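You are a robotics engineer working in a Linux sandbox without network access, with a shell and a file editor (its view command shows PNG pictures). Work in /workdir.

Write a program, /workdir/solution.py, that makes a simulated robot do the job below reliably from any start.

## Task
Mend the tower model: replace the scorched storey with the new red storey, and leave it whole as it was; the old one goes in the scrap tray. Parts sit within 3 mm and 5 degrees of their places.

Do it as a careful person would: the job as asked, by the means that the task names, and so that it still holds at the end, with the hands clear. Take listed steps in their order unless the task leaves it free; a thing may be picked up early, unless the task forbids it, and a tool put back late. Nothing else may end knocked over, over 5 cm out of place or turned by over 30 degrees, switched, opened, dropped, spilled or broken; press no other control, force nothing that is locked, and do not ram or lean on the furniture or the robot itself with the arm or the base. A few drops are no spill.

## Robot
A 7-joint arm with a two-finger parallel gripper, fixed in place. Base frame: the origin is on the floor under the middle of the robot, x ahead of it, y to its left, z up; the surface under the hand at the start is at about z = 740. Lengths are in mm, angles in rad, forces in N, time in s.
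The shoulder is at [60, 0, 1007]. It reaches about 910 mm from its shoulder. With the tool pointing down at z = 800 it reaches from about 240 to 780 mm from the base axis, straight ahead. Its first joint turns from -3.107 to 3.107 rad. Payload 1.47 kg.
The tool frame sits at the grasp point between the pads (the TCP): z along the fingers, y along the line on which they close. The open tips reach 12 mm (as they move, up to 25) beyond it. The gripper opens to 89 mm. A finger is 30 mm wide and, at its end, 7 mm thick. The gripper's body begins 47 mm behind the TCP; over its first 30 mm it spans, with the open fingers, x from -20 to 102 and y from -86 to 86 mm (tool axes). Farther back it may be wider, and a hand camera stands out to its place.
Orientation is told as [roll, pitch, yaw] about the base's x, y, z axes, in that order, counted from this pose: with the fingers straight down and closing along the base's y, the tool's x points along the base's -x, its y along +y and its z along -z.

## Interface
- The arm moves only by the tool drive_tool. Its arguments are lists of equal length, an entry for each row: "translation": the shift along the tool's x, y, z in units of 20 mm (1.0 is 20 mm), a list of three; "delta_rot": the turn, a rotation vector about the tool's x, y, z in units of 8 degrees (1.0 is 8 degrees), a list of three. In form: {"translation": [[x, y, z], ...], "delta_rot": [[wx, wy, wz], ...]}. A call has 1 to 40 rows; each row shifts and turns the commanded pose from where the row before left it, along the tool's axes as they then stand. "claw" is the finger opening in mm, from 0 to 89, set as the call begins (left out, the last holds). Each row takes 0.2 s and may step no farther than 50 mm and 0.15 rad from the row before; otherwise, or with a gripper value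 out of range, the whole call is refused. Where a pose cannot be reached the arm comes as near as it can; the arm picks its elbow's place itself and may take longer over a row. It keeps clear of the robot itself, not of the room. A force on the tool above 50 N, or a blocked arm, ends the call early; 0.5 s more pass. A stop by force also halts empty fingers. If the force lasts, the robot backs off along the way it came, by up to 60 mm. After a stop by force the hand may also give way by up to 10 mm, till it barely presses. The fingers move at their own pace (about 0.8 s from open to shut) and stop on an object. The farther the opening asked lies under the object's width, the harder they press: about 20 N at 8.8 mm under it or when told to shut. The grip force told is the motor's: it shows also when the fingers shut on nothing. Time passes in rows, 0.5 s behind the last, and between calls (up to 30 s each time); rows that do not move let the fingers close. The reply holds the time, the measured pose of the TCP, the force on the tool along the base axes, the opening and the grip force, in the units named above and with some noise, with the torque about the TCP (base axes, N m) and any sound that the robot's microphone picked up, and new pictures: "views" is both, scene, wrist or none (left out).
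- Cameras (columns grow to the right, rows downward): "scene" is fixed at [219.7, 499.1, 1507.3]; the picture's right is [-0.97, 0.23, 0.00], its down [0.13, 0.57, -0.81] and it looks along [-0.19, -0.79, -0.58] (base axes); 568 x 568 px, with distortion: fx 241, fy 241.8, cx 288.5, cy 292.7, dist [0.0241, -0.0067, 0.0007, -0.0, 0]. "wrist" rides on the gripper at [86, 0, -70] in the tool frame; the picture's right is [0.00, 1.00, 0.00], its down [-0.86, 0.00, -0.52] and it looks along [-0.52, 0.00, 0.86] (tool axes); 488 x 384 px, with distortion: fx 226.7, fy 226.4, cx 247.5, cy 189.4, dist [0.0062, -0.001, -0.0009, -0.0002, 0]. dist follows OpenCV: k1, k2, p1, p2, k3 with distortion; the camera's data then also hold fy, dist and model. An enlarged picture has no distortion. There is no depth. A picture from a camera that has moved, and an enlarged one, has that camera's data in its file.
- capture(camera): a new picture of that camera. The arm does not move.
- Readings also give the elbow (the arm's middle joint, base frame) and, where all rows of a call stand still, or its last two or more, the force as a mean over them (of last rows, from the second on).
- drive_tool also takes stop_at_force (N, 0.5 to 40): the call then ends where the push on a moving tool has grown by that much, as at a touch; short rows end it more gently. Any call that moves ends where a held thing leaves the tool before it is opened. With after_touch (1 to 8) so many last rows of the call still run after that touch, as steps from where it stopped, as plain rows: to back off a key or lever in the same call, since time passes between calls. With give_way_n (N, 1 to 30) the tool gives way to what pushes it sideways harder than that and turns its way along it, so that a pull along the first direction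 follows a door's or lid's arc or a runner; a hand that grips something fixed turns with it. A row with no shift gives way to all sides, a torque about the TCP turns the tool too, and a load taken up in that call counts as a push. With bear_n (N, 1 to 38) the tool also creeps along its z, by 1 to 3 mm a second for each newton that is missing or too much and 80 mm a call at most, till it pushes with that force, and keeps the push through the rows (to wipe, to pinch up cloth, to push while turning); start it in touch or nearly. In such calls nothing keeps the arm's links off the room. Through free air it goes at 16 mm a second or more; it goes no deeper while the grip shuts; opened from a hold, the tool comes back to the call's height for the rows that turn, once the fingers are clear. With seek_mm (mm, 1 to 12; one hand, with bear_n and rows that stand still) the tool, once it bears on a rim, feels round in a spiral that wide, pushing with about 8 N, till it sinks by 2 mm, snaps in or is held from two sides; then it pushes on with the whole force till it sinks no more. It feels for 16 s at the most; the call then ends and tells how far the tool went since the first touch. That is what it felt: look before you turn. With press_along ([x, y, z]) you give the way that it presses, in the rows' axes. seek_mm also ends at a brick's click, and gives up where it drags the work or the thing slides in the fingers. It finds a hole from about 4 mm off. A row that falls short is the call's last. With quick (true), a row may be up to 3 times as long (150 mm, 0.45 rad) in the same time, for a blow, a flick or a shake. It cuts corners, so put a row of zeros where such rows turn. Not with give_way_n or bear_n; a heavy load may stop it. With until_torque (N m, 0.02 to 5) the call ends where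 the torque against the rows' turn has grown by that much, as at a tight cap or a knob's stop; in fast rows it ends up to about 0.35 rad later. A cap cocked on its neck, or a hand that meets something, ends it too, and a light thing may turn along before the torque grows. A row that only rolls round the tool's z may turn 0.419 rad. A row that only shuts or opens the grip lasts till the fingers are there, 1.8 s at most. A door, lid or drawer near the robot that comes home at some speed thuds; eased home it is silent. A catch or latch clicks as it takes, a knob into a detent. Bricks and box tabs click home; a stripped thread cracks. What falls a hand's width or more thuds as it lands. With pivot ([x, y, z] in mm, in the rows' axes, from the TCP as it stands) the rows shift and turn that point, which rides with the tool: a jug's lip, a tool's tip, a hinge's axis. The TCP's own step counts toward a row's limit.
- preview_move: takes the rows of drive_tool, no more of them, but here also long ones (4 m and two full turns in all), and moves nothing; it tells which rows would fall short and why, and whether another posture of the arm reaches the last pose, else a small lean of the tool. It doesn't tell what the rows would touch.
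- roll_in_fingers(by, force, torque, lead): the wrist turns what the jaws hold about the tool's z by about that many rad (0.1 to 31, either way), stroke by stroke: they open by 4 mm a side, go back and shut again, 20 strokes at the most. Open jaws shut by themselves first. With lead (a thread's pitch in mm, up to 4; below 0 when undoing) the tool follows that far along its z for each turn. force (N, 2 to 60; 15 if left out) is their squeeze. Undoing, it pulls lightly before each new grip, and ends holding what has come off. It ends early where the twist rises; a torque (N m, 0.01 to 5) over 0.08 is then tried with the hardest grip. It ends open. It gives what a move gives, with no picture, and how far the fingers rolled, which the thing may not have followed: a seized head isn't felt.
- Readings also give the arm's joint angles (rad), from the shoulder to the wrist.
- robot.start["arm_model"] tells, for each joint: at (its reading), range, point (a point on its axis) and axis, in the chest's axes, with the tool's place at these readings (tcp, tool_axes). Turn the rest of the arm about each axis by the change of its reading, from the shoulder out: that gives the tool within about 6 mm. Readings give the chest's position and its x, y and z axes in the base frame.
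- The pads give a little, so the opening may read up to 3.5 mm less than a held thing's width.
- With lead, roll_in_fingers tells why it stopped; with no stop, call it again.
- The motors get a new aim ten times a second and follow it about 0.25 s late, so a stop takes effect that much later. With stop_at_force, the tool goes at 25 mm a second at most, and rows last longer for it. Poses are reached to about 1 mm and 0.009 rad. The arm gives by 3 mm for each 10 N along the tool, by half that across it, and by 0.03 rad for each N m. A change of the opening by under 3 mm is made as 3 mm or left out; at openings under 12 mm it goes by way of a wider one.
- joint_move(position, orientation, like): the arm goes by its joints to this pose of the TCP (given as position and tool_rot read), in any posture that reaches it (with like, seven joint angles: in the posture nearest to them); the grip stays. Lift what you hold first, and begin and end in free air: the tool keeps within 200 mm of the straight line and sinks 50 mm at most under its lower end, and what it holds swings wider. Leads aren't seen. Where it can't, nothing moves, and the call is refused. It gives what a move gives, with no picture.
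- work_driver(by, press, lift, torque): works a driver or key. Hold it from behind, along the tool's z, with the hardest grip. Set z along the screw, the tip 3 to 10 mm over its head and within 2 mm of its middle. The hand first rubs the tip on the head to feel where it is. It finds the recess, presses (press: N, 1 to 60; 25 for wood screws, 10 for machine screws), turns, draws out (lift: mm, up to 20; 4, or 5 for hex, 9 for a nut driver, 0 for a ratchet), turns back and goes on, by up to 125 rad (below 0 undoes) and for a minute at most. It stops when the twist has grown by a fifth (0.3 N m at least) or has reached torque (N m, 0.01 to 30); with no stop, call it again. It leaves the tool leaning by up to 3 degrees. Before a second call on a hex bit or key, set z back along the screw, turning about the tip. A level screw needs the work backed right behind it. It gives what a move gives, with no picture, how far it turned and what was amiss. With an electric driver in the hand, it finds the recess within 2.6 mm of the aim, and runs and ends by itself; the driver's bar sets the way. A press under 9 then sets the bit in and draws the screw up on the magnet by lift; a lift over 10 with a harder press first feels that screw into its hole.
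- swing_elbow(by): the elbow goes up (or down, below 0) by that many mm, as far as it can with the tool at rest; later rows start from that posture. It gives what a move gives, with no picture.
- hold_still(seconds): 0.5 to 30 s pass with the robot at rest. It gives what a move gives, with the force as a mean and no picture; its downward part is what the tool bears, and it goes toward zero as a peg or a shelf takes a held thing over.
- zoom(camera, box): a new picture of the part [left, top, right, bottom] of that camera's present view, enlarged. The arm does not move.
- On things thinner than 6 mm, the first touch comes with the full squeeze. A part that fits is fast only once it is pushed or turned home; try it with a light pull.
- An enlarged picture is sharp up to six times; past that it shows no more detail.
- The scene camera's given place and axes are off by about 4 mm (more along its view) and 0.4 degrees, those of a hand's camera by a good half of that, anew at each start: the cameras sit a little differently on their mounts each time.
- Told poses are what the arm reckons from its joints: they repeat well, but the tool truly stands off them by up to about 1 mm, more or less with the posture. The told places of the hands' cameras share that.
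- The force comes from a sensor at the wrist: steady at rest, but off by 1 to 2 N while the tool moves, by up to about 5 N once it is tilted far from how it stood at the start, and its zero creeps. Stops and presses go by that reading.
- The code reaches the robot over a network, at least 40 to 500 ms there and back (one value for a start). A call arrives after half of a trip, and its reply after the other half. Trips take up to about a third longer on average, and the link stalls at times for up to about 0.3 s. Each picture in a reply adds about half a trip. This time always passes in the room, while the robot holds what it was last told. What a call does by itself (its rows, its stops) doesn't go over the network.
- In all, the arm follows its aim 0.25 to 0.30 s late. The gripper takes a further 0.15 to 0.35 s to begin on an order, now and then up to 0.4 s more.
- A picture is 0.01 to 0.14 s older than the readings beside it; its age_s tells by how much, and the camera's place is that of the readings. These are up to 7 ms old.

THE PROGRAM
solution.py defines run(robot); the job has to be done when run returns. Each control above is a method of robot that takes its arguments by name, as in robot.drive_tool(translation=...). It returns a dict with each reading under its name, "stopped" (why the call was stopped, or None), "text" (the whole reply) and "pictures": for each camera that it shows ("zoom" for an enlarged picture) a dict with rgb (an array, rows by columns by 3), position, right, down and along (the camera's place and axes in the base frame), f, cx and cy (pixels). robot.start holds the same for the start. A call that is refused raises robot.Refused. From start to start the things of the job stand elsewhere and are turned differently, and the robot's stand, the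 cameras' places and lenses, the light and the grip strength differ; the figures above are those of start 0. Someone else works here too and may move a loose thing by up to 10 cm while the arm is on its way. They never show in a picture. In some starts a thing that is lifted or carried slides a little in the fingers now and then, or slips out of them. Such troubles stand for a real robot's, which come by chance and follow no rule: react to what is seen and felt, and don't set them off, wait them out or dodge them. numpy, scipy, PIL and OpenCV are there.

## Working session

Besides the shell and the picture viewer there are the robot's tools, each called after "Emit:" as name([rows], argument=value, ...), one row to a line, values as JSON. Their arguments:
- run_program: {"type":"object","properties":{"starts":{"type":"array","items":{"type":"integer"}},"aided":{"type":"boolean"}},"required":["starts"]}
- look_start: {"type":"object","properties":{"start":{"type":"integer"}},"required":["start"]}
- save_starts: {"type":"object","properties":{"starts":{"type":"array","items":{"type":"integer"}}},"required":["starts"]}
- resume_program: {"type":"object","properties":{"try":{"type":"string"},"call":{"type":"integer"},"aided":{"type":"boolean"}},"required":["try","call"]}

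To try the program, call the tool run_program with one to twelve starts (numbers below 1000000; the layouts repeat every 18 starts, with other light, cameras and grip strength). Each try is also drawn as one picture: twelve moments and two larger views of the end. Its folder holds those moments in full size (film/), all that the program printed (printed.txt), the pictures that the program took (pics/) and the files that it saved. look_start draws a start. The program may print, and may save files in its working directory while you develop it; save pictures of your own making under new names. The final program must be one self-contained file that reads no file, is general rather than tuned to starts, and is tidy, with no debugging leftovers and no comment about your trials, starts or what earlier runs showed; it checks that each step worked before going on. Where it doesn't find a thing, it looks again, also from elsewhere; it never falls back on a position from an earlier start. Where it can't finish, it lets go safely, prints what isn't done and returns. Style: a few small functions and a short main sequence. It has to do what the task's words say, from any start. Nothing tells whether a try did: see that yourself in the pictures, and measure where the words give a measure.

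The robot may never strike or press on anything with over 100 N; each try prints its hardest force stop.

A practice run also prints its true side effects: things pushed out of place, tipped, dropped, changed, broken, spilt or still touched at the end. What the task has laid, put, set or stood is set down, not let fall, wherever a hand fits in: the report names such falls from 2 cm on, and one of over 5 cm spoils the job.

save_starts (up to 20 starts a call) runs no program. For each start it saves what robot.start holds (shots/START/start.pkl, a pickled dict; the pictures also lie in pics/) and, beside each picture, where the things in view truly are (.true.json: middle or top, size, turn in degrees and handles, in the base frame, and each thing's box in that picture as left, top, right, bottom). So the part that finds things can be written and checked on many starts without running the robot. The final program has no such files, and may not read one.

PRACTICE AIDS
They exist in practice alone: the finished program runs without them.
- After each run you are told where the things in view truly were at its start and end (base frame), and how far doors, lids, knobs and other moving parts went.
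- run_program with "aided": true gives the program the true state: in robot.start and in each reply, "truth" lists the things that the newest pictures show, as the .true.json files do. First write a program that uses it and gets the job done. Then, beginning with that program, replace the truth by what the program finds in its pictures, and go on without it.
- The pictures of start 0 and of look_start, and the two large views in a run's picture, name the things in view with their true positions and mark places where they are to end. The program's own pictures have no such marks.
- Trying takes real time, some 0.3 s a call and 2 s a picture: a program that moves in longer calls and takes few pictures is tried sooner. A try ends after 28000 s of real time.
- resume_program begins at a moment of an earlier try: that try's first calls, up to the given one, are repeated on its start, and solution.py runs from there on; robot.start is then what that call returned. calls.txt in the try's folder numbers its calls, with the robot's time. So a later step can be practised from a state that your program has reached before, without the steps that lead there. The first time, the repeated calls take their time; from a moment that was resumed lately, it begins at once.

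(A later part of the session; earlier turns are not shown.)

```bash
cd /workdir; ls -R runs/002_start2; cat runs/002_start2/calls.txt; head -c 2500 runs/002_start2/printed.txt
```

```text
runs/002_start2:
calls.txt
film
film.png
pics
printed.txt
solution.py

runs/002_start2/film:
00_0s.png
01_0s.png
02_6s.png
03_6s.png
04_6s.png
05_6s.png
06_12s.png
07_12s.png
08_12s.png
09_12s.png
10_16s.png
11_16s.png

runs/002_start2/pics:
000_scene.json
000_scene.png
000_wrist.json
000_wrist.png
002_wrist.json
002_wrist.png
003_zoom.json
003_zoom.png
007_wrist.json
007_wrist.png
008_zoom.json
008_zoom.png
013_wrist.json
013_wrist.png
016_wrist.json
016_wrist.png
017_zoom.json
017_zoom.png
1 2.1 s drive_tool
2 2.2 s capture
3 2.5 s zoom
4 4.1 s drive_tool
5 5.6 s drive_tool
6 5.7 s capture
7 6.0 s zoom
8 7.9 s drive_tool
9 9.8 s drive_tool
10 11.5 s drive_tool
11 11.7 s capture
12 13.5 s drive_tool
13 15.0 s drive_tool
14 15.2 s capture
15 15.4 s zoom
[{'name': 'grey storey', 'centre': [499.0, -357.0, 775.0], 'size': [54.0, 80.0, 39.0], 'yaw': -135.0, 'tilt': 0, 'foot_top_z': [756.0, 795.0]}, {'name': 'red storey', 'centre': [627.0, -83.0, 759.0], 'size': [54.0, 80.0, 39.0], 'yaw': -162.0, 'tilt': 0, 'foot_top_z': [740.0, 779.0]}, {'name': 'cream storey', 'centre': [495.0, -354.0, 837.0], 'size': [54.0, 90.0, 39.0], 'yaw': -135.0, 'tilt': 0, 'foot_top_z': [818.0, 857.0]}, {'name': 'yellow storey', 'centre': [499.0, -357.0, 868.0], 'size': [54.0, 80.0, 39.0], 'yaw': -135.0, 'tilt': 0, 'foot_top_z': [849.0, 888.0]}, {'name': 'blue storey', 'centre': [495.0, -354.0, 899.0], 'size': [54.0, 90.0, 39.0], 'yaw': -135.0, 'tilt': 0, 'foot_top_z': [880.0, 919.0]}, {'name': 'white storey', 'centre': [499.0, -357.0, 930.0], 'size': [54.0, 80.0, 39.0], 'yaw': -135.0, 'tilt': 0, 'foot_top_z': [911.0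, 950.0]}, {'name': 'model roof', 'centre': [498.0, -357.0, 964.0], 'size': [54.0, 88.0, 44.0], 'yaw': -135.0, 'tilt': 0, 'foot_top_z': [942.0, 986.0]}, {'name': 'scorched storey', 'centre': [499.0, -357.0, 806.0], 'size': [54.0, 80.0, 39.0], 'yaw': -135.0, 'tilt': 0, 'foot_top_z': [787.0, 826.0]}, {'name': 'scrap tray', 'top': [304.0, -629.0, 744.0], 'size': [132.0, 122.0], 'yaw': -135.0}, {'name': 'tower baseboard', 'centre': [499.0, -357.0, 752.0], 'size': [170.0, 150.0, 24.0], 'yaw': -135.0, 'tilt': 0, 'foot_top_z': [740.0, 764.0]}]
go [ 428.3 -286.3 1120. ] -> [429.2, -286.1, 1119.7] [0.001, 0.0, -0.78] [0.1, -0.2, 0.1] [0.02, 0.01, 0.0] 88.8 0.1 None [-2.25, -0.262, 1.391, 1.621, 0.26, 1.569, 3.056]
taken
1.93 times; it has an f, cx and cy of its own {'position': array([ 368.1, -224.9, 1189.5]), 'right': array([0.704 , 0.7102, 0.0016]), 'down': array([ 0.6068, -0.6026,  0.5184]), 'along': array([ 0.3692, -0.364 , -0.8551]), 'f': 436.4, 'cx': 239.1, 'cy': 171.9, 'age_s': 0.105} (385, 488, 3)
go [ 407.1 -265.1 1020. ] -> [406.3, -265.8, 1020.3] [-0.002, -0.496, -0.791] [-0.1, -0.3, -0.2] [0.07, -0.01, 0.01] 88.8 0.1 None [-1.662, -0.784, 0.892, 2.466, 0.822, 0.831, 2.695]
go [ 407.1 -265.1  880. ] -> [408.0, -265.2, 879.9] [0.002, -0.6, -0.786] [-0.2, -0.1, 0.4] [0.07, 0.0, 0.0] 88.8 0.0 None [-1.674, -0.298, 1.276, 2.665, 1.281, 0.038, 2.325]
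go [ 407.1 -265.1 1060. ] -> [405.7, -263.8, 1059.8] [0.002, -0.604, -0.785] [-0.5, 0.1, -0.1] [0.02, -0.07, 0.01] 88.8 0.0 None [-1.609, -0.859, 0.808, 2.473, 0.86, 0.826, 2.665]
go [ 633.4 -250.9 1060. ] -> [633.6, -252.2, 1059.7] [-0.003, -0.398, -0.784] [-0.7, -0.1, -0.2] [0.
```

View /workdir/runs/002_start2/film.png

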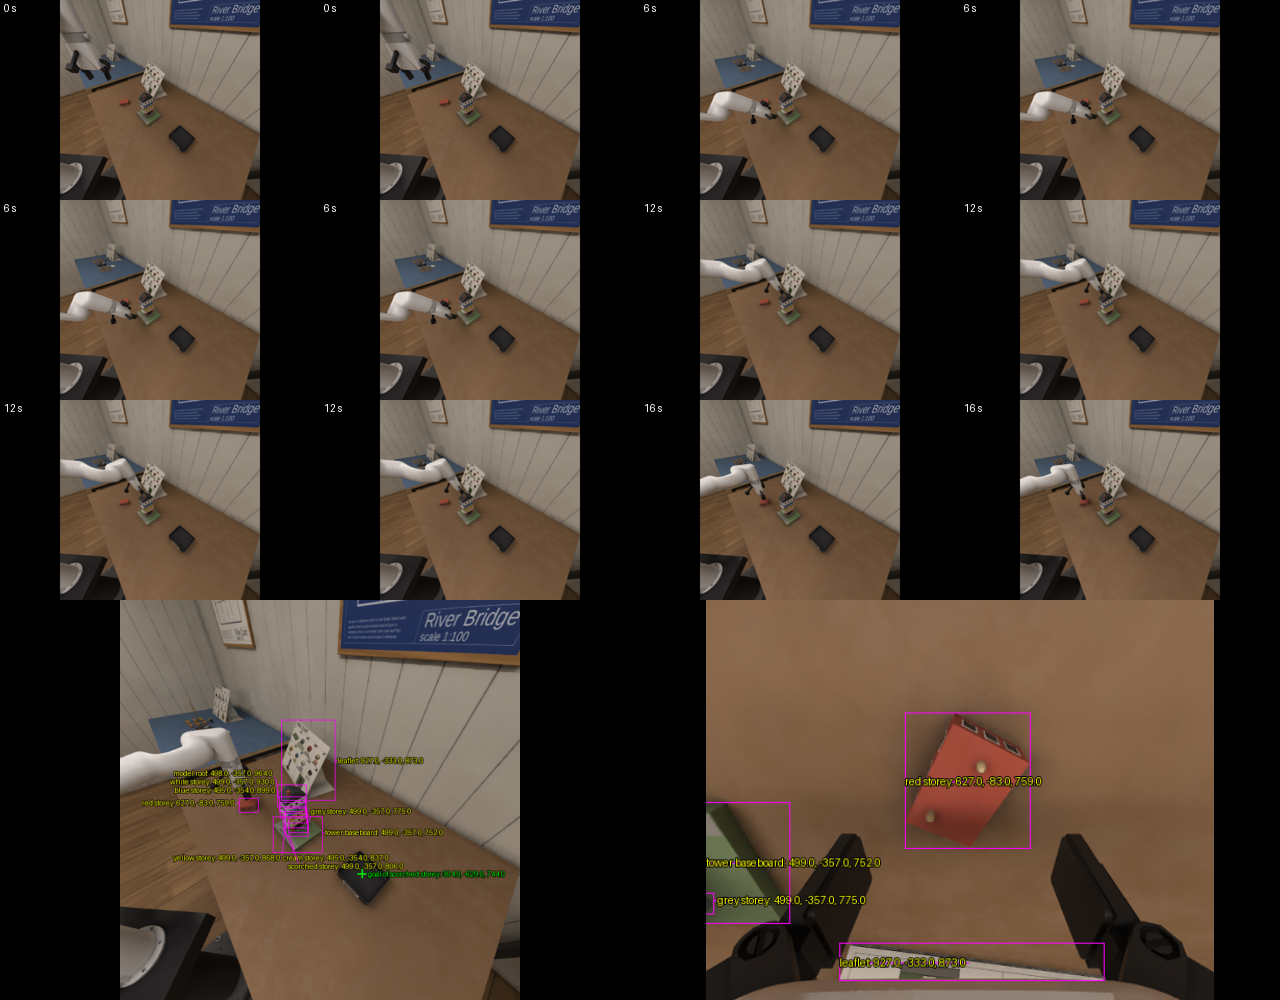

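```bash
cd /workdir; cat > mont.py <<'E'
import sys,cv2,numpy as np
out=sys.argv[1]; cols=int(sys.argv[2]); sc=float(sys.argv[3])
ims=[cv2.imread(f) for f in sys.argv[4:]]
h=max(i.shape[0] for i in ims); w=max(i.shape[1] for i in ims)
P=[]
for i,f in zip(ims,sys.argv[4:]):
    c=np.zeros((h,w,3),np.uint8); c[:i.shape[0],:i.shape[1]]=i
    c=cv2.resize(c,None,fx=sc,fy=sc,interpolation=cv2.INTER_CUBIC if sc>1 else cv2.INTER_AREA)
    cv2.putText(c,'/'.join(f.split('/')[-3::2]),(3,12),0,0.4,(0,255,255),1); P.append(c)
while len(P)%cols: P.append(P[0]*0)
cv2.imwrite(out,np.vstack([np.hstack(P[i:i+cols]) for i in range(0,len(P),cols)]))
E
d=runs/002_start2/pics; python3 mont.py pics/a.png 2 1.5 $d/003_zoom.png $d/007_wrist.png $d/008_zoom.png $d/013_wrist.png $d/016_wrist.png $d/017_zoom.png
```

```text
(no output)
```

View /workdir/pics/a.png

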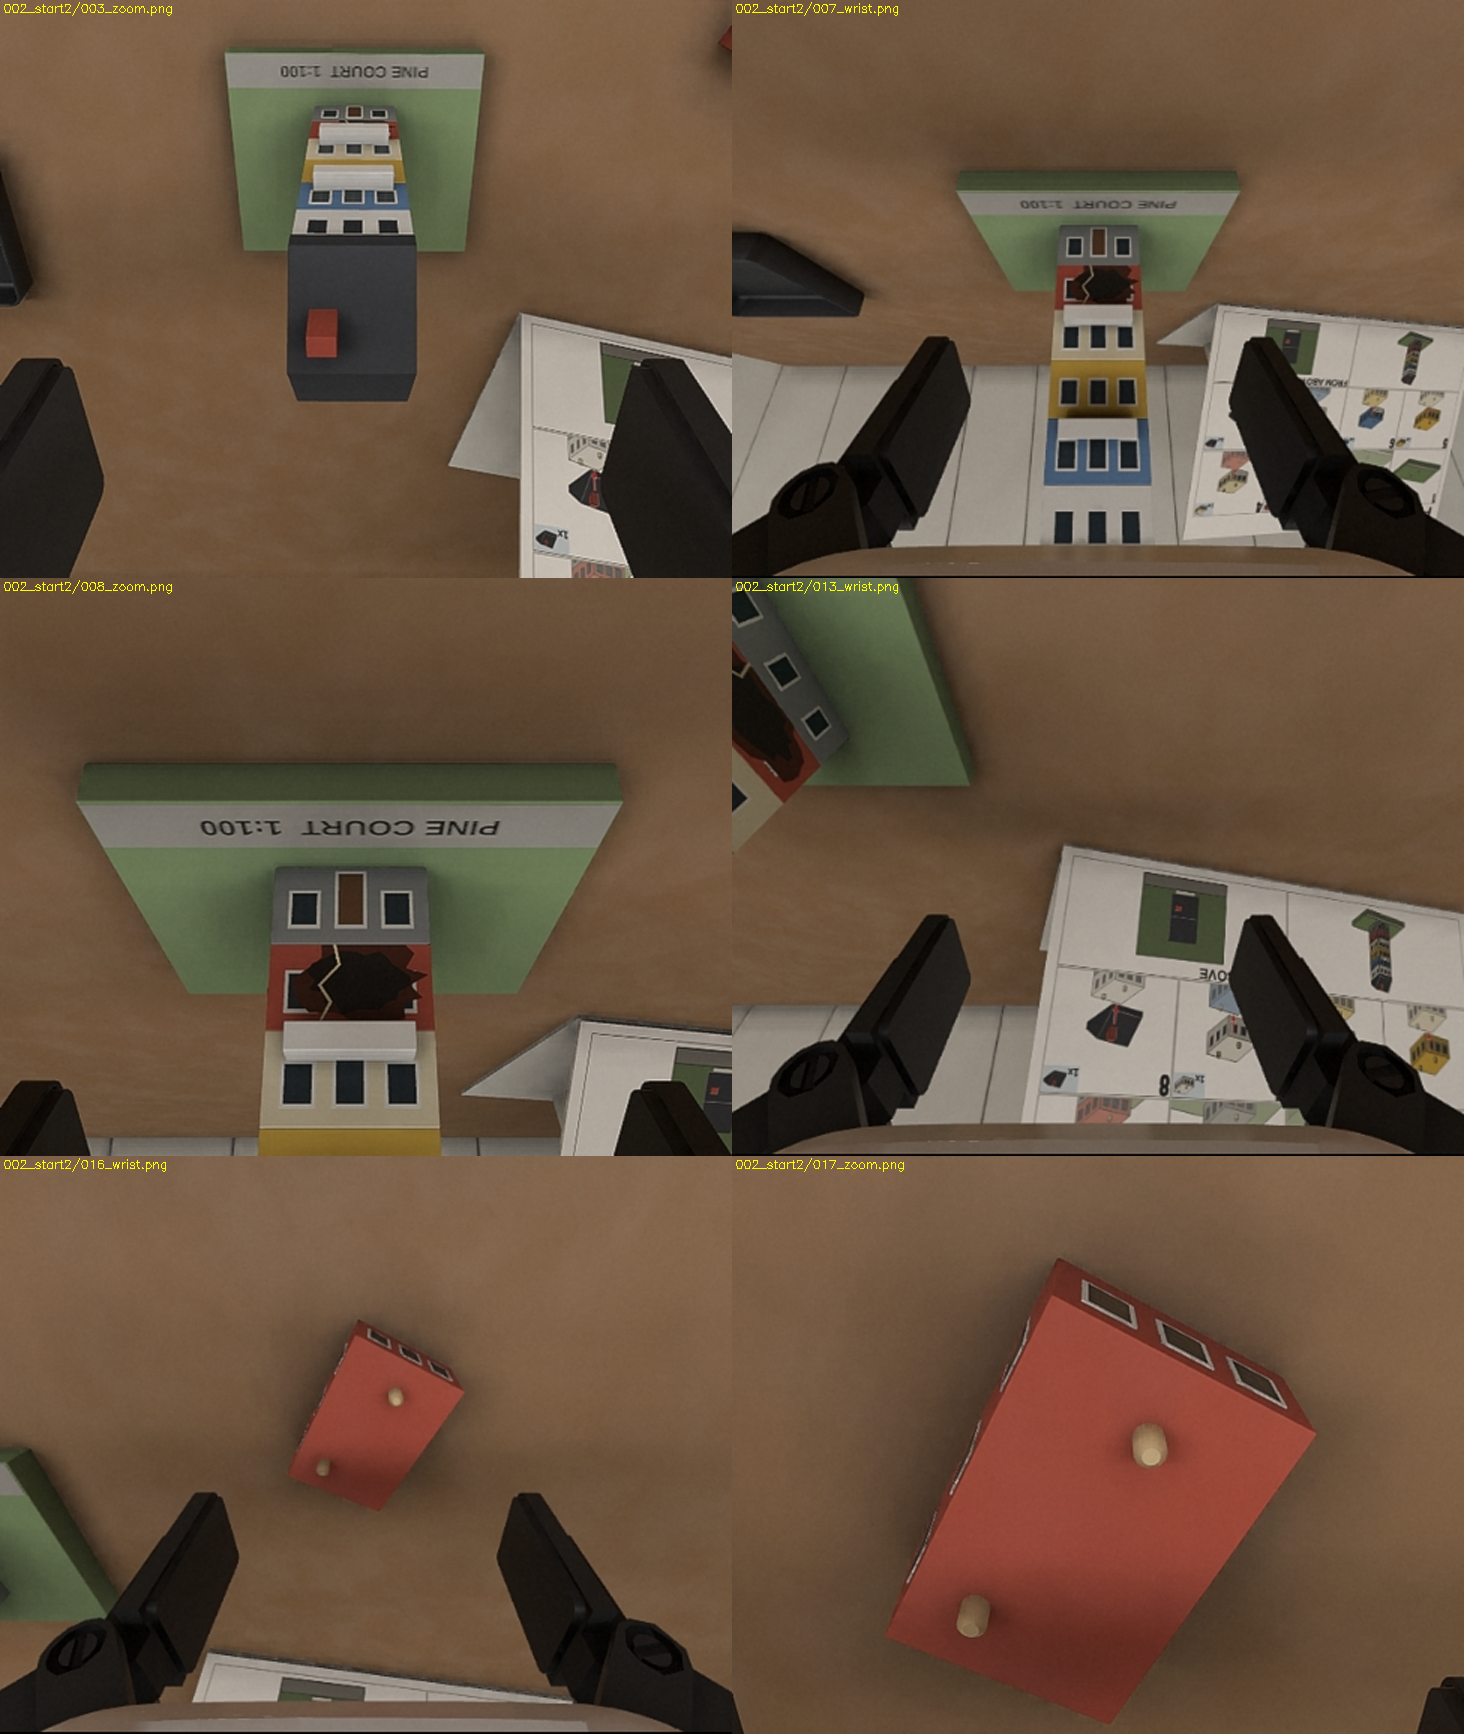

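```bash
cd /workdir; cat > lib0.py <<'E'
import numpy as np, cv2, pickle
from scipy.spatial.transform import Rotation as Rot
D0=np.diag([-1.,1,-1])
def Rof(rpy): return Rot.from_euler('xyz',rpy).as_matrix()@D0
def rpyof(R): return Rot.from_matrix(R@D0).as_euler('xyz')
def Rz(a): return Rot.from_euler('z',a).as_matrix()
def Ry(a): return Rot.from_euler('y',a).as_matrix()
def tool(yaw,tilt=0):
    return Rz(yaw)@Ry(-tilt)@D0
def az(p): return np.arctan2(p[1],p[0]-60)
def unw(yaw,p): return az(p)+(yaw-az(p))%(2*np.pi)
class Arm:
    def __init__(s,robot):
        s.r=robot; s.last=robot.start; s.p=np.array(s.last['position']); s.yaw=unw(s.last['tool_rot'][2],s.p); s.tilt=0; s.T={}; s.log=[]
        s.note(robot.start)
    def note(s,o,tag=''):
        for t in o.get('truth',[]) or []: s.T[t['name']]=t
        if o.get('pictures'):
            s.log.append(dict(tag=tag,pictures=o['pictures'],truth=o.get('truth'),position=s.last['position'],tool_rot=s.last['tool_rot'],opening=s.last['opening']))
        return o
    def go(s,p,yaw=None,tilt=0,step=40,tag='',rest=0,**k):
        p=np.array(p,float); yaw=s.yaw if yaw is None else unw(yaw,p)
        n=int(max(1,np.ceil(np.linalg.norm(p-s.p)/step),np.ceil((abs(yaw-s.yaw)+abs(tilt-s.tilt))/0.14)))
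        P=[s.p+(p-s.p)*i/n for i in range(n+1)]; Rs=[tool(s.yaw+(yaw-s.yaw)*i/n,s.tilt+(tilt-s.tilt)*i/n) for i in range(n+1)]
        T=[(Rs[i].T@(P[i+1]-P[i])/20).tolist() for i in range(n)]+[[0,0,0]]*rest
        W=[(Rot.from_matrix(Rs[i].T@Rs[i+1]).as_rotvec()/np.radians(8)).tolist() for i in range(n)]+[[0,0,0]]*rest
        for i in range(0,len(T),40):
            o=s.r.drive_tool(translation=T[i:i+40],delta_rot=W[i:i+40],**k)
        s.last=o; s.p=p; s.yaw=yaw; s.tilt=tilt
        if o['stopped']: s.p=np.array(o['position'])
        print(tag,np.round(p,1),round(yaw,3),'->',o['time_s'],o['position'],o['tool_rot'],'F',o['wrist_force'],o['torque'],'op',o['opening'],o['gripper_force'],o['stopped'],o['joint angles'],[ (k,v) for k,v in o.items() if k not in('stopped','text','time_s','position','tool_rot','wrist_force','torque','opening','gripper_force','joint angles','elbow','chest position','chest axes','pictures','truth')])
        s.note(o,tag)
        return o
    def snap(s,tag,cam='wrist'): return s.note(s.r.capture(camera=cam),tag)
    def zoom(s,tag,box,cam='wrist'): return s.note(s.r.zoom(camera=cam,box=box),tag)
    def save(s): pickle.dump(s.log,open('log.pkl','wb'))
E
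cat > body.py <<'E'
def run(robot):
    a=Arm(robot); T=a.T
    c=np.array(T['grey storey']['centre']); h=np.radians(-45); Y=h+np.pi
    u=np.array([np.cos(h),np.sin(h),0]); v=np.array([-u[1],u[0],0])
    def at(du,dv,z): p=c+du*u+dv*v; p[2]=z; return p
    a.go(at(-100,0,1120),0.6); a.snap('a')
    a.go(at(-50,100,1120),0.6); a.snap('a')
    a.go(at(-100,0,1120),Y); a.snap('a')
    a.go(at(0,0,1040),Y); a.snap('a'); a.zoom('a',[140,100,350,310])
    a.go(at(0,-150,1040),Y); a.snap('a')
    a.go(at(0,-150,790),Y)
    for op in (89,70,54,30):
        o=a.go(at(0,-150,780),Y,claw=op,rest=5)
        o=a.go(at(0,-150,740),Y,step=2,stop_at_force=4)
        print(o['text'])
        o=a.go(a.p,Y,rest=2)
        a.snap('tip')
        a.go(at(0,-150,780),Y)
    a.save()
E
cat lib0.py body.py > solution.py
```

```text
(no output)
```

Emit:
run_program(starts=[2], aided=true)

```text
start 2: the program ran to its end; ended at 47 s after 32 calls; force stops 0; side effects: none; picture: runs/003_start2/film.png
truly, at the start (base frame, mm): grey storey middle [499.0, -357.0, 775.0], turned -135.0 degrees; red storey middle [627.0, -83.0, 759.0], turned -162.0 degrees; cream storey middle [495.0, -354.0, 837.0], turned -135.0 degrees; yellow storey middle [499.0, -357.0, 868.0], turned -135.0 degrees; blue storey middle [495.0, -354.0, 899.0], turned -135.0 degrees; white storey middle [499.0, -357.0, 930.0], turned -135.0 degrees; model roof middle [498.0, -357.0, 964.0], turned -135.0 degrees; scorched storey middle [499.0, -357.0, 806.0], turned -135.0 degrees; scrap tray top [304.0, -629.0, 744.0], turned -135.0 degrees; tower baseboard middle [499.0, -357.0, 752.0], turned -135.0 degrees
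truly, at the end (base frame, mm): grey storey middle [499.0, -357.0, 775.0], turned -135.0 degrees; yellow storey middle [499.0, -357.0, 868.0], turned -135.0 degrees; blue storey middle [495.0, -354.0, 899.0], turned -135.0 degrees; white storey middle [499.0, -357.0, 930.0], turned -135.0 degrees; model roof middle [498.0, -357.0, 964.0], turned -135.0 degrees; scorched storey middle [499.0, -357.0, 806.0], turned -135.0 degrees; scrap tray top [304.0, -629.0, 744.0], turned -135.0 degrees; tower baseboard middle [499.0, -357.0, 752.0], turned -135.0 degrees; scrap tray middle [304.0, -629.0, 754.0], turned -135.0 degrees
38.4 [392.3, -463.3, 762.7] [-0.004, 0.003, 2.354] F [-0.1, -0.2, 0.2] [0.04, 0.01, -0.01] op 54.1 0.0 None [-1.058, 0.614, 0.119, 1.817, -0.099, 0.716, -0.098] [('mean force', [-0.08, -0.18, 0.23]), ("joints allow a turn about the tool's z of", [3.84, -3.491])]
 [ 392.9 -463.1  780. ] 2.356 -> 39.5 [393.0, -462.5, 779.7] [-0.004, 0.003, 2.354] F [-0.3, -0.2, -0.2] [0.03, -0.04, 0.0] op 54.1 0.0 None [-1.058, 0.578, 0.122, 1.817, -0.093, 0.749, -0.101] [("joints allow a turn about the tool's z of", [3.84, -3.491])]
 [ 392.9 -463.1  780. ] 2.356 -> 41.8 [393.1, -462.7, 780.0] [-0.004, 0.003, 2.354] F [-0.1, -0.2, -0.2] [0.04, -0.02, 0.0] op 30.1 0.1 None [-1.058, 0.578, 0.122, 1.815, -0.093, 0.75, -0.101] [('mean force', [-0.15, -0.25, -0.23]), ("joints allow a turn about the tool's z of", [3.84, -3.491])]
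 [ 392.9 -463.1  740. ] 2.356 -> 44.5 [393.2, -463.4, 765.2] [-0.004, 0.003, 2.354] F [-0.2, -0.3, 0.2] [0.07, 0.0, 0.0] op 30.1 0.0 stopped in row 10: the force on the tool changed by as much as was asked; the commanded pose now lies on the row's line, as far along as the tool got [-1.052, 0.609, 0.115, 1.813, -0.094, 0.721, -0.099] [("joints allow a turn about the tool's z of", [3.84, -3.491]), ('stopped in row 10', "the force on the tool changed by as much as was asked; the commanded pose now lies on the row's line, as far along as the tool got")]
time_s: 44.5
position: [393.2, -463.4, 765.2]
tool_rot: [-0.004, 0.003, 2.354]
wrist_force: [-0.2, -0.3, 0.2]
torque: [0.07, 0.0, 0.0]
opening: 30.1
gripper_force: 0.0
joint angles: [-1.052, 0.609, 0.115, 1.813, -0.094, 0.721, -0.099]
elbow: [170.2, -180.1, 1217.1]
joints allow a turn about the tool's z of: [3.84, -3.491]
chest position: [0.0, 0.0, 1006.9]
chest axes: [[1.0, 0.0, 0.0], [0.0, 1.0, 0.0], [0.0, 0.0, 1.0]]
stopped in row 10: the force on the tool changed by as much as was asked; the commanded pose now lies on the row's line, as far along as the tool got
 [ 393.2 -463.4  765.2] 2.356 -> 45.8 [393.2, -463.4, 765.2] [-0.004, 0.003, 2.354] F [-0.2, -0.5, 0.0] [0.06, 0.0, 0.0] op 30.1 0.4 None [-1.052, 0.609, 0.115, 1.815, -0.094, 0.721, -0.101] [('mean force', [-0.13, -0.48, 0.03]), ("joints allow a turn about the tool's z of", [3.84, -3.491])]
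 [ 392.9 -463.1  780. ] 2.356 -> 46.9 [392.8, -462.6, 779.1] [-0.004, 0.003, 2.354] F [-0.1, -0.3, -0.1] [0.04, -0.02, -0.01] op 30.1 0.1 None [-1.054, 0.579, 0.117, 1.817, -0.089, 0.747, -0.105] [("joints allow a turn about the tool's z of", [3.84, -3.491])]
```

```bash
cd /workdir; d=runs/003_start2; grep -- '->' $d/printed.txt | cut -c1-190; ls $d $d/pics; python3 mont.py pics/a.png 3 1.1 $(ls $d/pics/*.png | tail -n +3)
```

```text
 [ 428.3 -286.3 1120. ] 0.6 -> 1.8 [428.8, -286.9, 1119.5] [0.0, 0.003, 0.601] F [0.2, -0.4, -0.2] [0.07, 0.03, 0.0] op 88.8 0.1 None [-0.843, -0.021, 0.182, 1.627, 0.0, 1.536, 1.88] [("join
 [ 534.4 -250.9 1120. ] 0.6 -> 3.5 [534.5, -250.3, 1119.8] [-0.002, -0.002, 0.6] F [0.0, -0.1, -0.3] [0.02, -0.02, 0.0] op 88.8 0.1 None [-0.696, 0.243, 0.26, 1.309, -0.061, 1.597, 2.096] [(
 [ 428.3 -286.3 1120. ] 2.356 -> 7.0 [427.9, -286.0, 1120.3] [-0.005, 0.003, 2.358] F [0.3, -0.1, -0.3] [0.01, 0.04, 0.0] op 88.8 0.1 None [-0.86, -0.03, 0.194, 1.635, 0.01, 1.532, 0.117] [(
 [ 499. -357. 1040.] 2.356 -> 9.6 [499.0, -356.6, 1040.8] [-0.004, 0.001, 2.354] F [-0.1, 0.1, -0.4] [-0.01, -0.02, 0.0] op 88.8 0.1 None [-0.908, 0.316, 0.276, 1.438, -0.082, 1.396, 0.157] 
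 [ 392.9 -463.1 1040. ] 2.356 -> 12.3 [393.6, -462.3, 1039.9] [-0.004, 0.001, 2.354] F [-0.2, -0.5, 0.0] [0.07, -0.03, 0.0] op 88.8 0.0 None [-1.082, 0.328, 0.168, 1.417, -0.051, 1.4, -0.127
 [ 392.9 -463.1  790. ] 2.356 -> 14.7 [393.7, -463.2, 790.2] [-0.004, 0.001, 2.354] F [0.1, -0.6, 0.2] [0.07, 0.0, 0.0] op 88.8 0.0 None [-1.075, 0.564, 0.143, 1.808, -0.105, 0.777, -0.093] 
 [ 392.9 -463.1  780. ] 2.356 -> 17.4 [393.0, -463.7, 779.9] [-0.004, 0.001, 2.354] F [0.0, -0.3, -0.1] [0.04, 0.0, 0.0] op 88.8 0.0 None [-1.073, 0.583, 0.14, 1.812, -0.106, 0.754, -0.093] 
 [ 392.9 -463.1  740. ] 2.356 -> 21.3 [393.6, -463.4, 752.5] [-0.002, 0.001, 2.354] F [-0.1, 0.5, 0.8] [-0.01, 0.02, -0.02] op 88.8 0.3 stopped in row 16: the force on the tool changed by as
 [ 393.6 -463.4  752.5] 2.356 -> 22.6 [393.6, -463.5, 752.5] [-0.004, 0.001, 2.354] F [0.2, 0.1, 0.4] [0.01, 0.01, 0.0] op 88.8 0.2 None [-1.063, 0.637, 0.127, 1.812, -0.113, 0.698, -0.087] 
 [ 392.9 -463.1  780. ] 2.356 -> 23.8 [392.4, -462.7, 779.9] [-0.004, 0.003, 2.354] F [0.0, -0.3, -0.2] [0.04, 0.0, 0.0] op 88.8 0.1 None [-1.068, 0.578, 0.133, 1.817, -0.101, 0.75, -0.096] 
 [ 392.9 -463.1  780. ] 2.356 -> 26.1 [392.6, -463.0, 780.2] [-0.004, 0.003, 2.354] F [0.0, -0.3, 0.0] [0.05, 0.0, 0.0] op 70.1 0.1 None [-1.068, 0.579, 0.133, 1.817, -0.101, 0.75, -0.096] [
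 [ 392.9 -463.1  740. ] 2.356 -> 29.5 [393.1, -462.4, 759.0] [-0.002, 0.001, 2.354] F [-0.5, 0.3, 1.1] [0.03, -0.01, -0.02] op 70.1 0.7 stopped in row 14: the force on the tool changed by as
 [ 393.1 -462.4  759. ] 2.356 -> 30.8 [393.1, -462.5, 759.0] [-0.002, 0.001, 2.354] F [-0.3, 0.1, 0.8] [0.05, -0.01, -0.02] op 70.1 0.1 None [-1.059, 0.621, 0.122, 1.817, -0.105, 0.709, -0.0
 [ 392.9 -463.1  780. ] 2.356 -> 31.9 [392.4, -462.9, 779.4] [-0.004, 0.003, 2.354] F [0.0, -0.1, -0.4] [0.03, -0.01, 0.0] op 70.1 0.1 None [-1.063, 0.579, 0.126, 1.817, -0.096, 0.749, -0.09
 [ 392.9 -463.1  780. ] 2.356 -> 34.2 [392.3, -463.2, 779.8] [-0.004, 0.003, 2.354] F [0.0, -0.3, -0.2] [0.05, 0.0, 0.0] op 54.1 0.1 None [-1.063, 0.579, 0.126, 1.817, -0.096, 0.749, -0.101]
 [ 392.9 -463.1  740. ] 2.356 -> 37.1 [392.3, -463.3, 762.6] [-0.002, 0.001, 2.354] F [0.0, 0.0, 0.3] [0.02, 0.01, -0.01] op 54.1 0.0 stopped in row 11: the force on the tool changed by as m
 [ 392.3 -463.3  762.6] 2.356 -> 38.4 [392.3, -463.3, 762.7] [-0.004, 0.003, 2.354] F [-0.1, -0.2, 0.2] [0.04, 0.01, -0.01] op 54.1 0.0 None [-1.058, 0.614, 0.119, 1.817, -0.099, 0.716, -0.0
 [ 392.9 -463.1  780. ] 2.356 -> 39.5 [393.0, -462.5, 779.7] [-0.004, 0.003, 2.354] F [-0.3, -0.2, -0.2] [0.03, -0.04, 0.0] op 54.1 0.0 None [-1.058, 0.578, 0.122, 1.817, -0.093, 0.749, -0.1
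 [ 392.9 -463.1  780. ] 2.356 -> 41.8 [393.1, -462.7, 780.0] [-0.004, 0.003, 2.354] F [-0.1, -0.2, -0.2] [0.04, -0.02, 0.0] op 30.1 0.1 None [-1.058, 0.578, 0.122, 1.815, -0.093, 0.75, -0.10
 [ 392.9 -463.1  740. ] 2.356 -> 44.5 [393.2, -463.4, 765.2] [-0.004, 0.003, 2.354] F [-0.2, -0.3, 0.2] [0.07, 0.0, 0.0] op 30.1 0.0 stopped in row 10: the force on the tool changed by as mu
 [ 393.2 -463.4  765.2] 2.356 -> 45.8 [393.2, -463.4, 765.2] [-0.004, 0.003, 2.354] F [-0.2, -0.5, 0.0] [0.06, 0.0, 0.0] op 30.1 0.4 None [-1.052, 0.609, 0.115, 1.815, -0.094, 0.721, -0.101]
 [ 392.9 -463.1  780. ] 2.356 -> 46.9 [392.8, -462.6, 779.1] [-0.004, 0.003, 2.354] F [-0.1, -0.3, -0.1] [0.04, -0.02, -0.01] op 30.1 0.1 None [-1.054, 0.579, 0.117, 1.817, -0.089, 0.747, -0
runs/003_start2:
calls.txt
film
film.png
log.pkl
pics
printed.txt
solution.py

runs/003_start2/pics:
000_scene.json
000_scene.png
000_wrist.json
000_wrist.png
002_wrist.json
002_wrist.png
004_wrist.json
004_wrist.png
007_wrist.json
007_wrist.png
009_wrist.json
009_wrist.png
010_zoom.json
010_zoom.png
013_wrist.json
013_wrist.png
020_wrist.json
020_wrist.png
026_wrist.json
026_wrist.png
032_wrist.json
032_wrist.png
038_wrist.json
038_wrist.png
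```

View /workdir/pics/a.png

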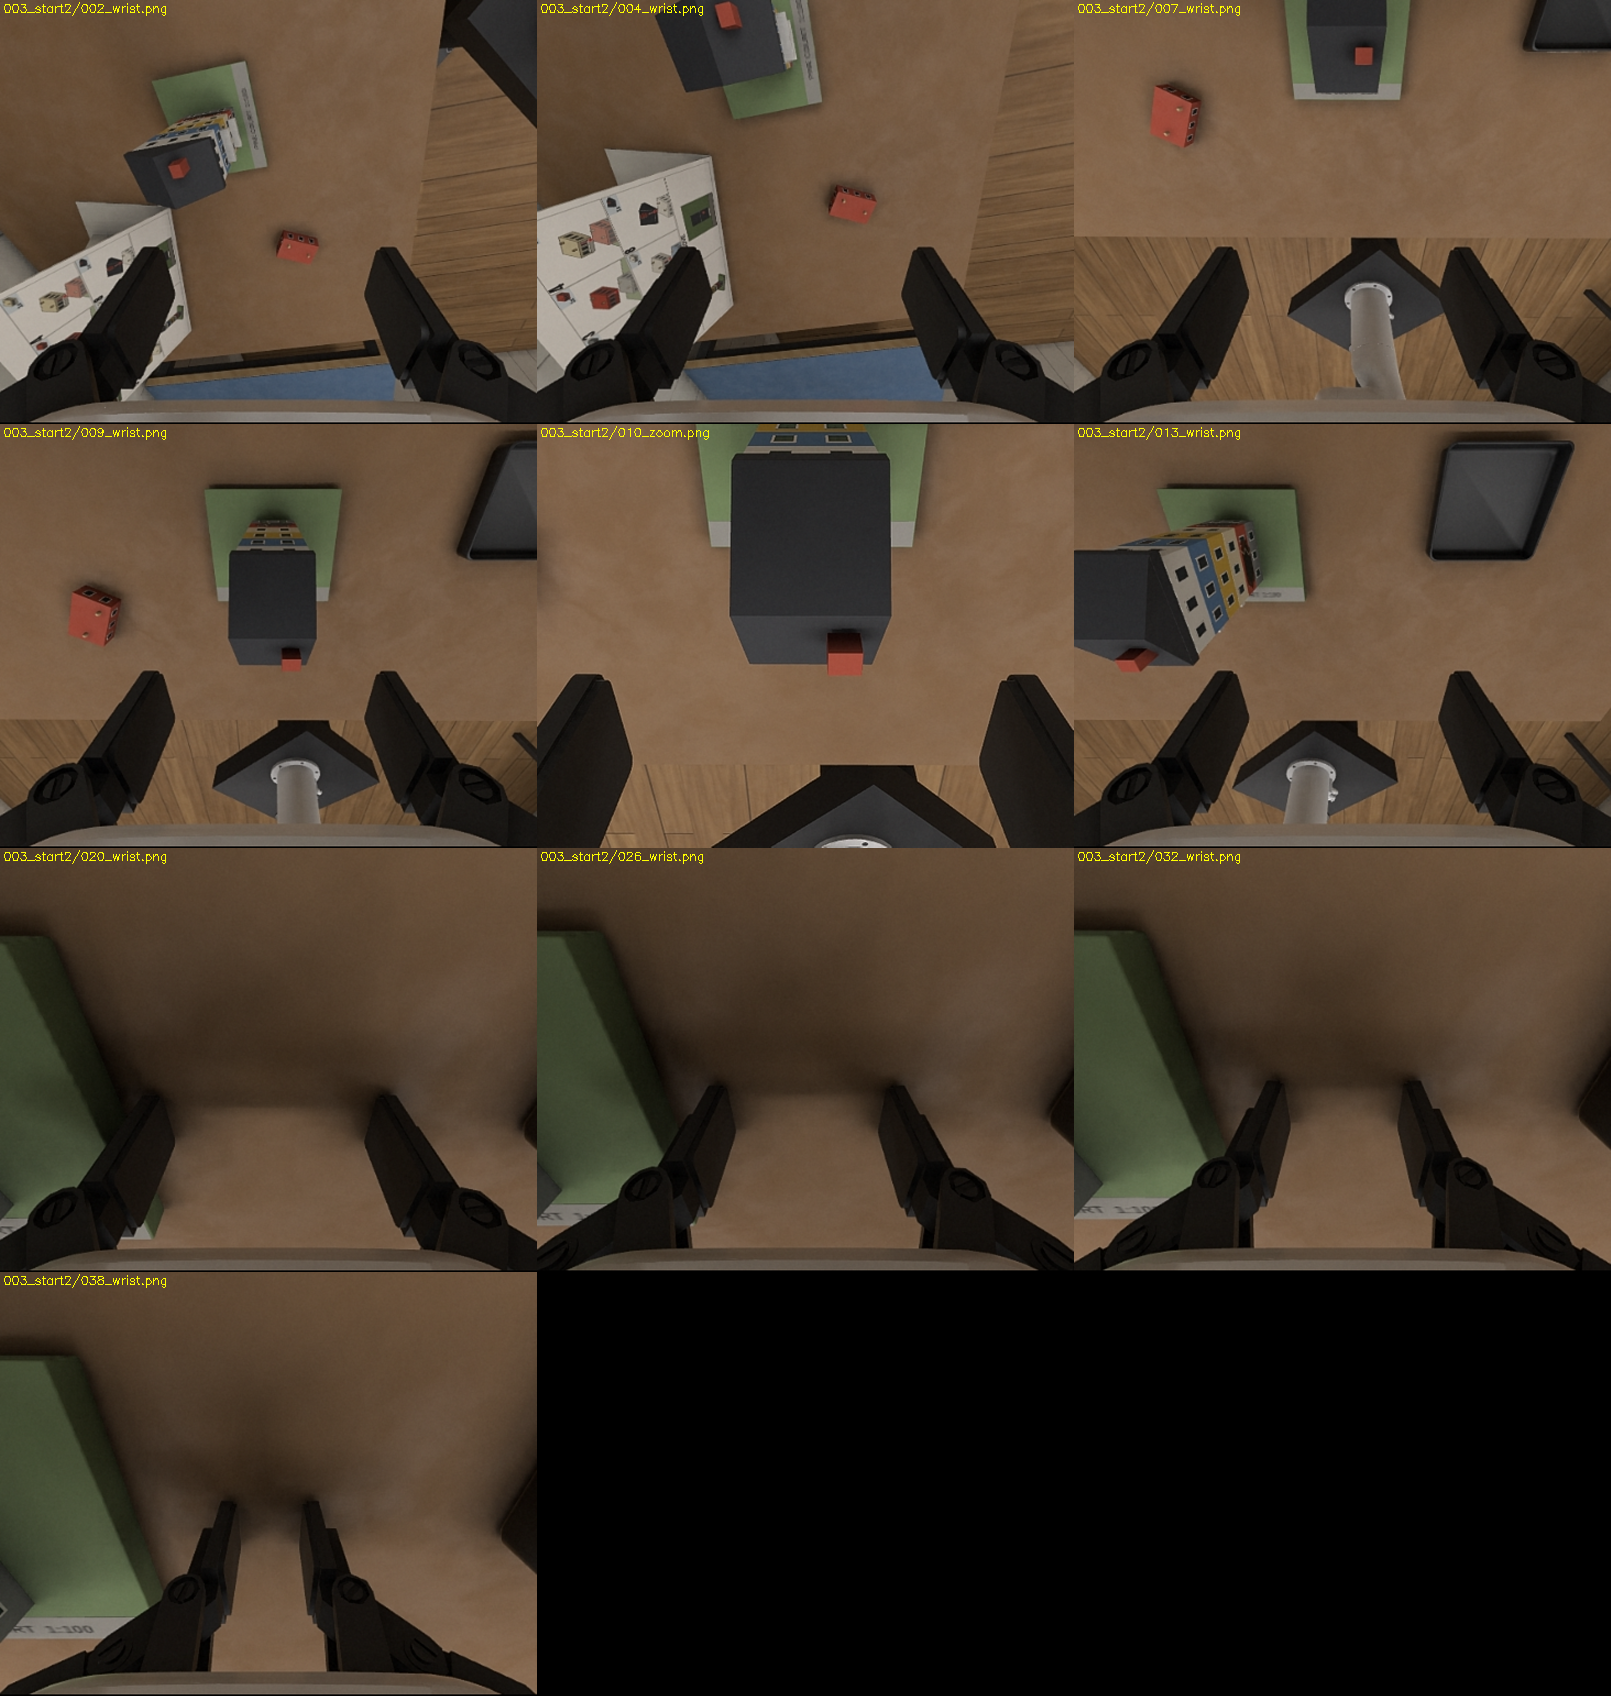

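```bash
cd /workdir; cat > geo.py <<'E'
import numpy as np, cv2, pickle, json
def project(pic,P):
    P=np.asarray(P,float); d=P-pic['position']
    z=d@pic['along']; x=d@pic['right']/z; y=d@pic['down']/z
    if 'dist' in pic:
        k1,k2,p1,p2,k3=pic['dist']; r2=np.minimum(x*x+y*y,3); g=1+k1*r2+k2*r2*r2+k3*r2**3
        x,y=x*g+2*p1*x*y+p2*(r2+2*x*x),y*g+p1*(r2+2*y*y)+2*p2*x*y
    uv=np.stack([pic['f']*x+pic['cx'],pic.get('fy',pic['f'])*y+pic['cy']],-1)
    uv[z<1]=-1e4
    return uv
def ray(pic,uv):
    K=np.array([[pic['f'],0,pic['cx']],[0,pic.get('fy',pic['f']),pic['cy']],[0,0,1]])
    n=cv2.undistortPoints(np.array(uv,float).reshape(-1,1,2),K,np.array(pic.get('dist',np.zeros(5)),float)).reshape(-1,2)
    d=n[:,:1]*pic['right']+n[:,1:]*pic['down']+pic['along']
    return d/np.linalg.norm(d,axis=1,keepdims=True)
def onplane(pic,uv,z):
    d=ray(pic,uv); return pic['position']+d*((z-pic['position'][2])/d[:,2:])
def ortho(pic,c,yaw,z,half,res):
    g=np.arange(-half,half,res); X,Y=np.meshgrid(g,-g)
    P=np.stack([c[0]+X*np.cos(yaw)-Y*np.sin(yaw),c[1]+X*np.sin(yaw)+Y*np.cos(yaw),X*0+z],-1)
    uv=project(pic,P).astype(np.float32)
    return cv2.remap(pic['rgb'],uv[...,0],uv[...,1],cv2.INTER_LINEAR)
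def start(s):
    d=pickle.load(open(f'shots/{s}/start.pkl','rb')); T={}
    for c in('scene','wrist'):
        for t in json.load(open(f'shots/{s}/pics/000_{c}.true.json'))['things']: T[t['name']]=t
    return d,T
E
python3 - <<'E'
from geo import *
ims=[]
for s in range(18):
    d,T=start(s); c=T['grey storey']['centre']
    im=ortho(d['pictures']['wrist'],c,np.radians(-135),740,600,3.).copy()
    for k in range(-600,601,100):
        q=int((k+600)/3); cv2.line(im,(q,0),(q,399),(255,255,255) if k else (255,0,0),1); cv2.line(im,(0,q),(399,q),(255,255,255) if k else (255,0,0),1)
    im=(0.25*im+0.75*ortho(d['pictures']['wrist'],c,np.radians(-135),740,600,3.)).astype(np.uint8)
    v=np.array([60,0])-c[:2]; a=np.radians(135); v=np.array([[np.cos(a),-np.sin(a)],[np.sin(a),np.cos(a)]])@v
    cv2.circle(im,(int((v[0]+600)/3),int((600-v[1])/3)),int(715/3),(0,255,255),1)
    cv2.putText(im,str(s),(5,15),0,.5,(0,255,0)); ims.append(im)
ims+= [ims[0]*0]*2
cv2.imwrite('pics/a.png',np.vstack([np.hstack(ims[4*r:4*r+4]) for r in range(5)])[...,::-1])
E
```

```text
(no output)
```

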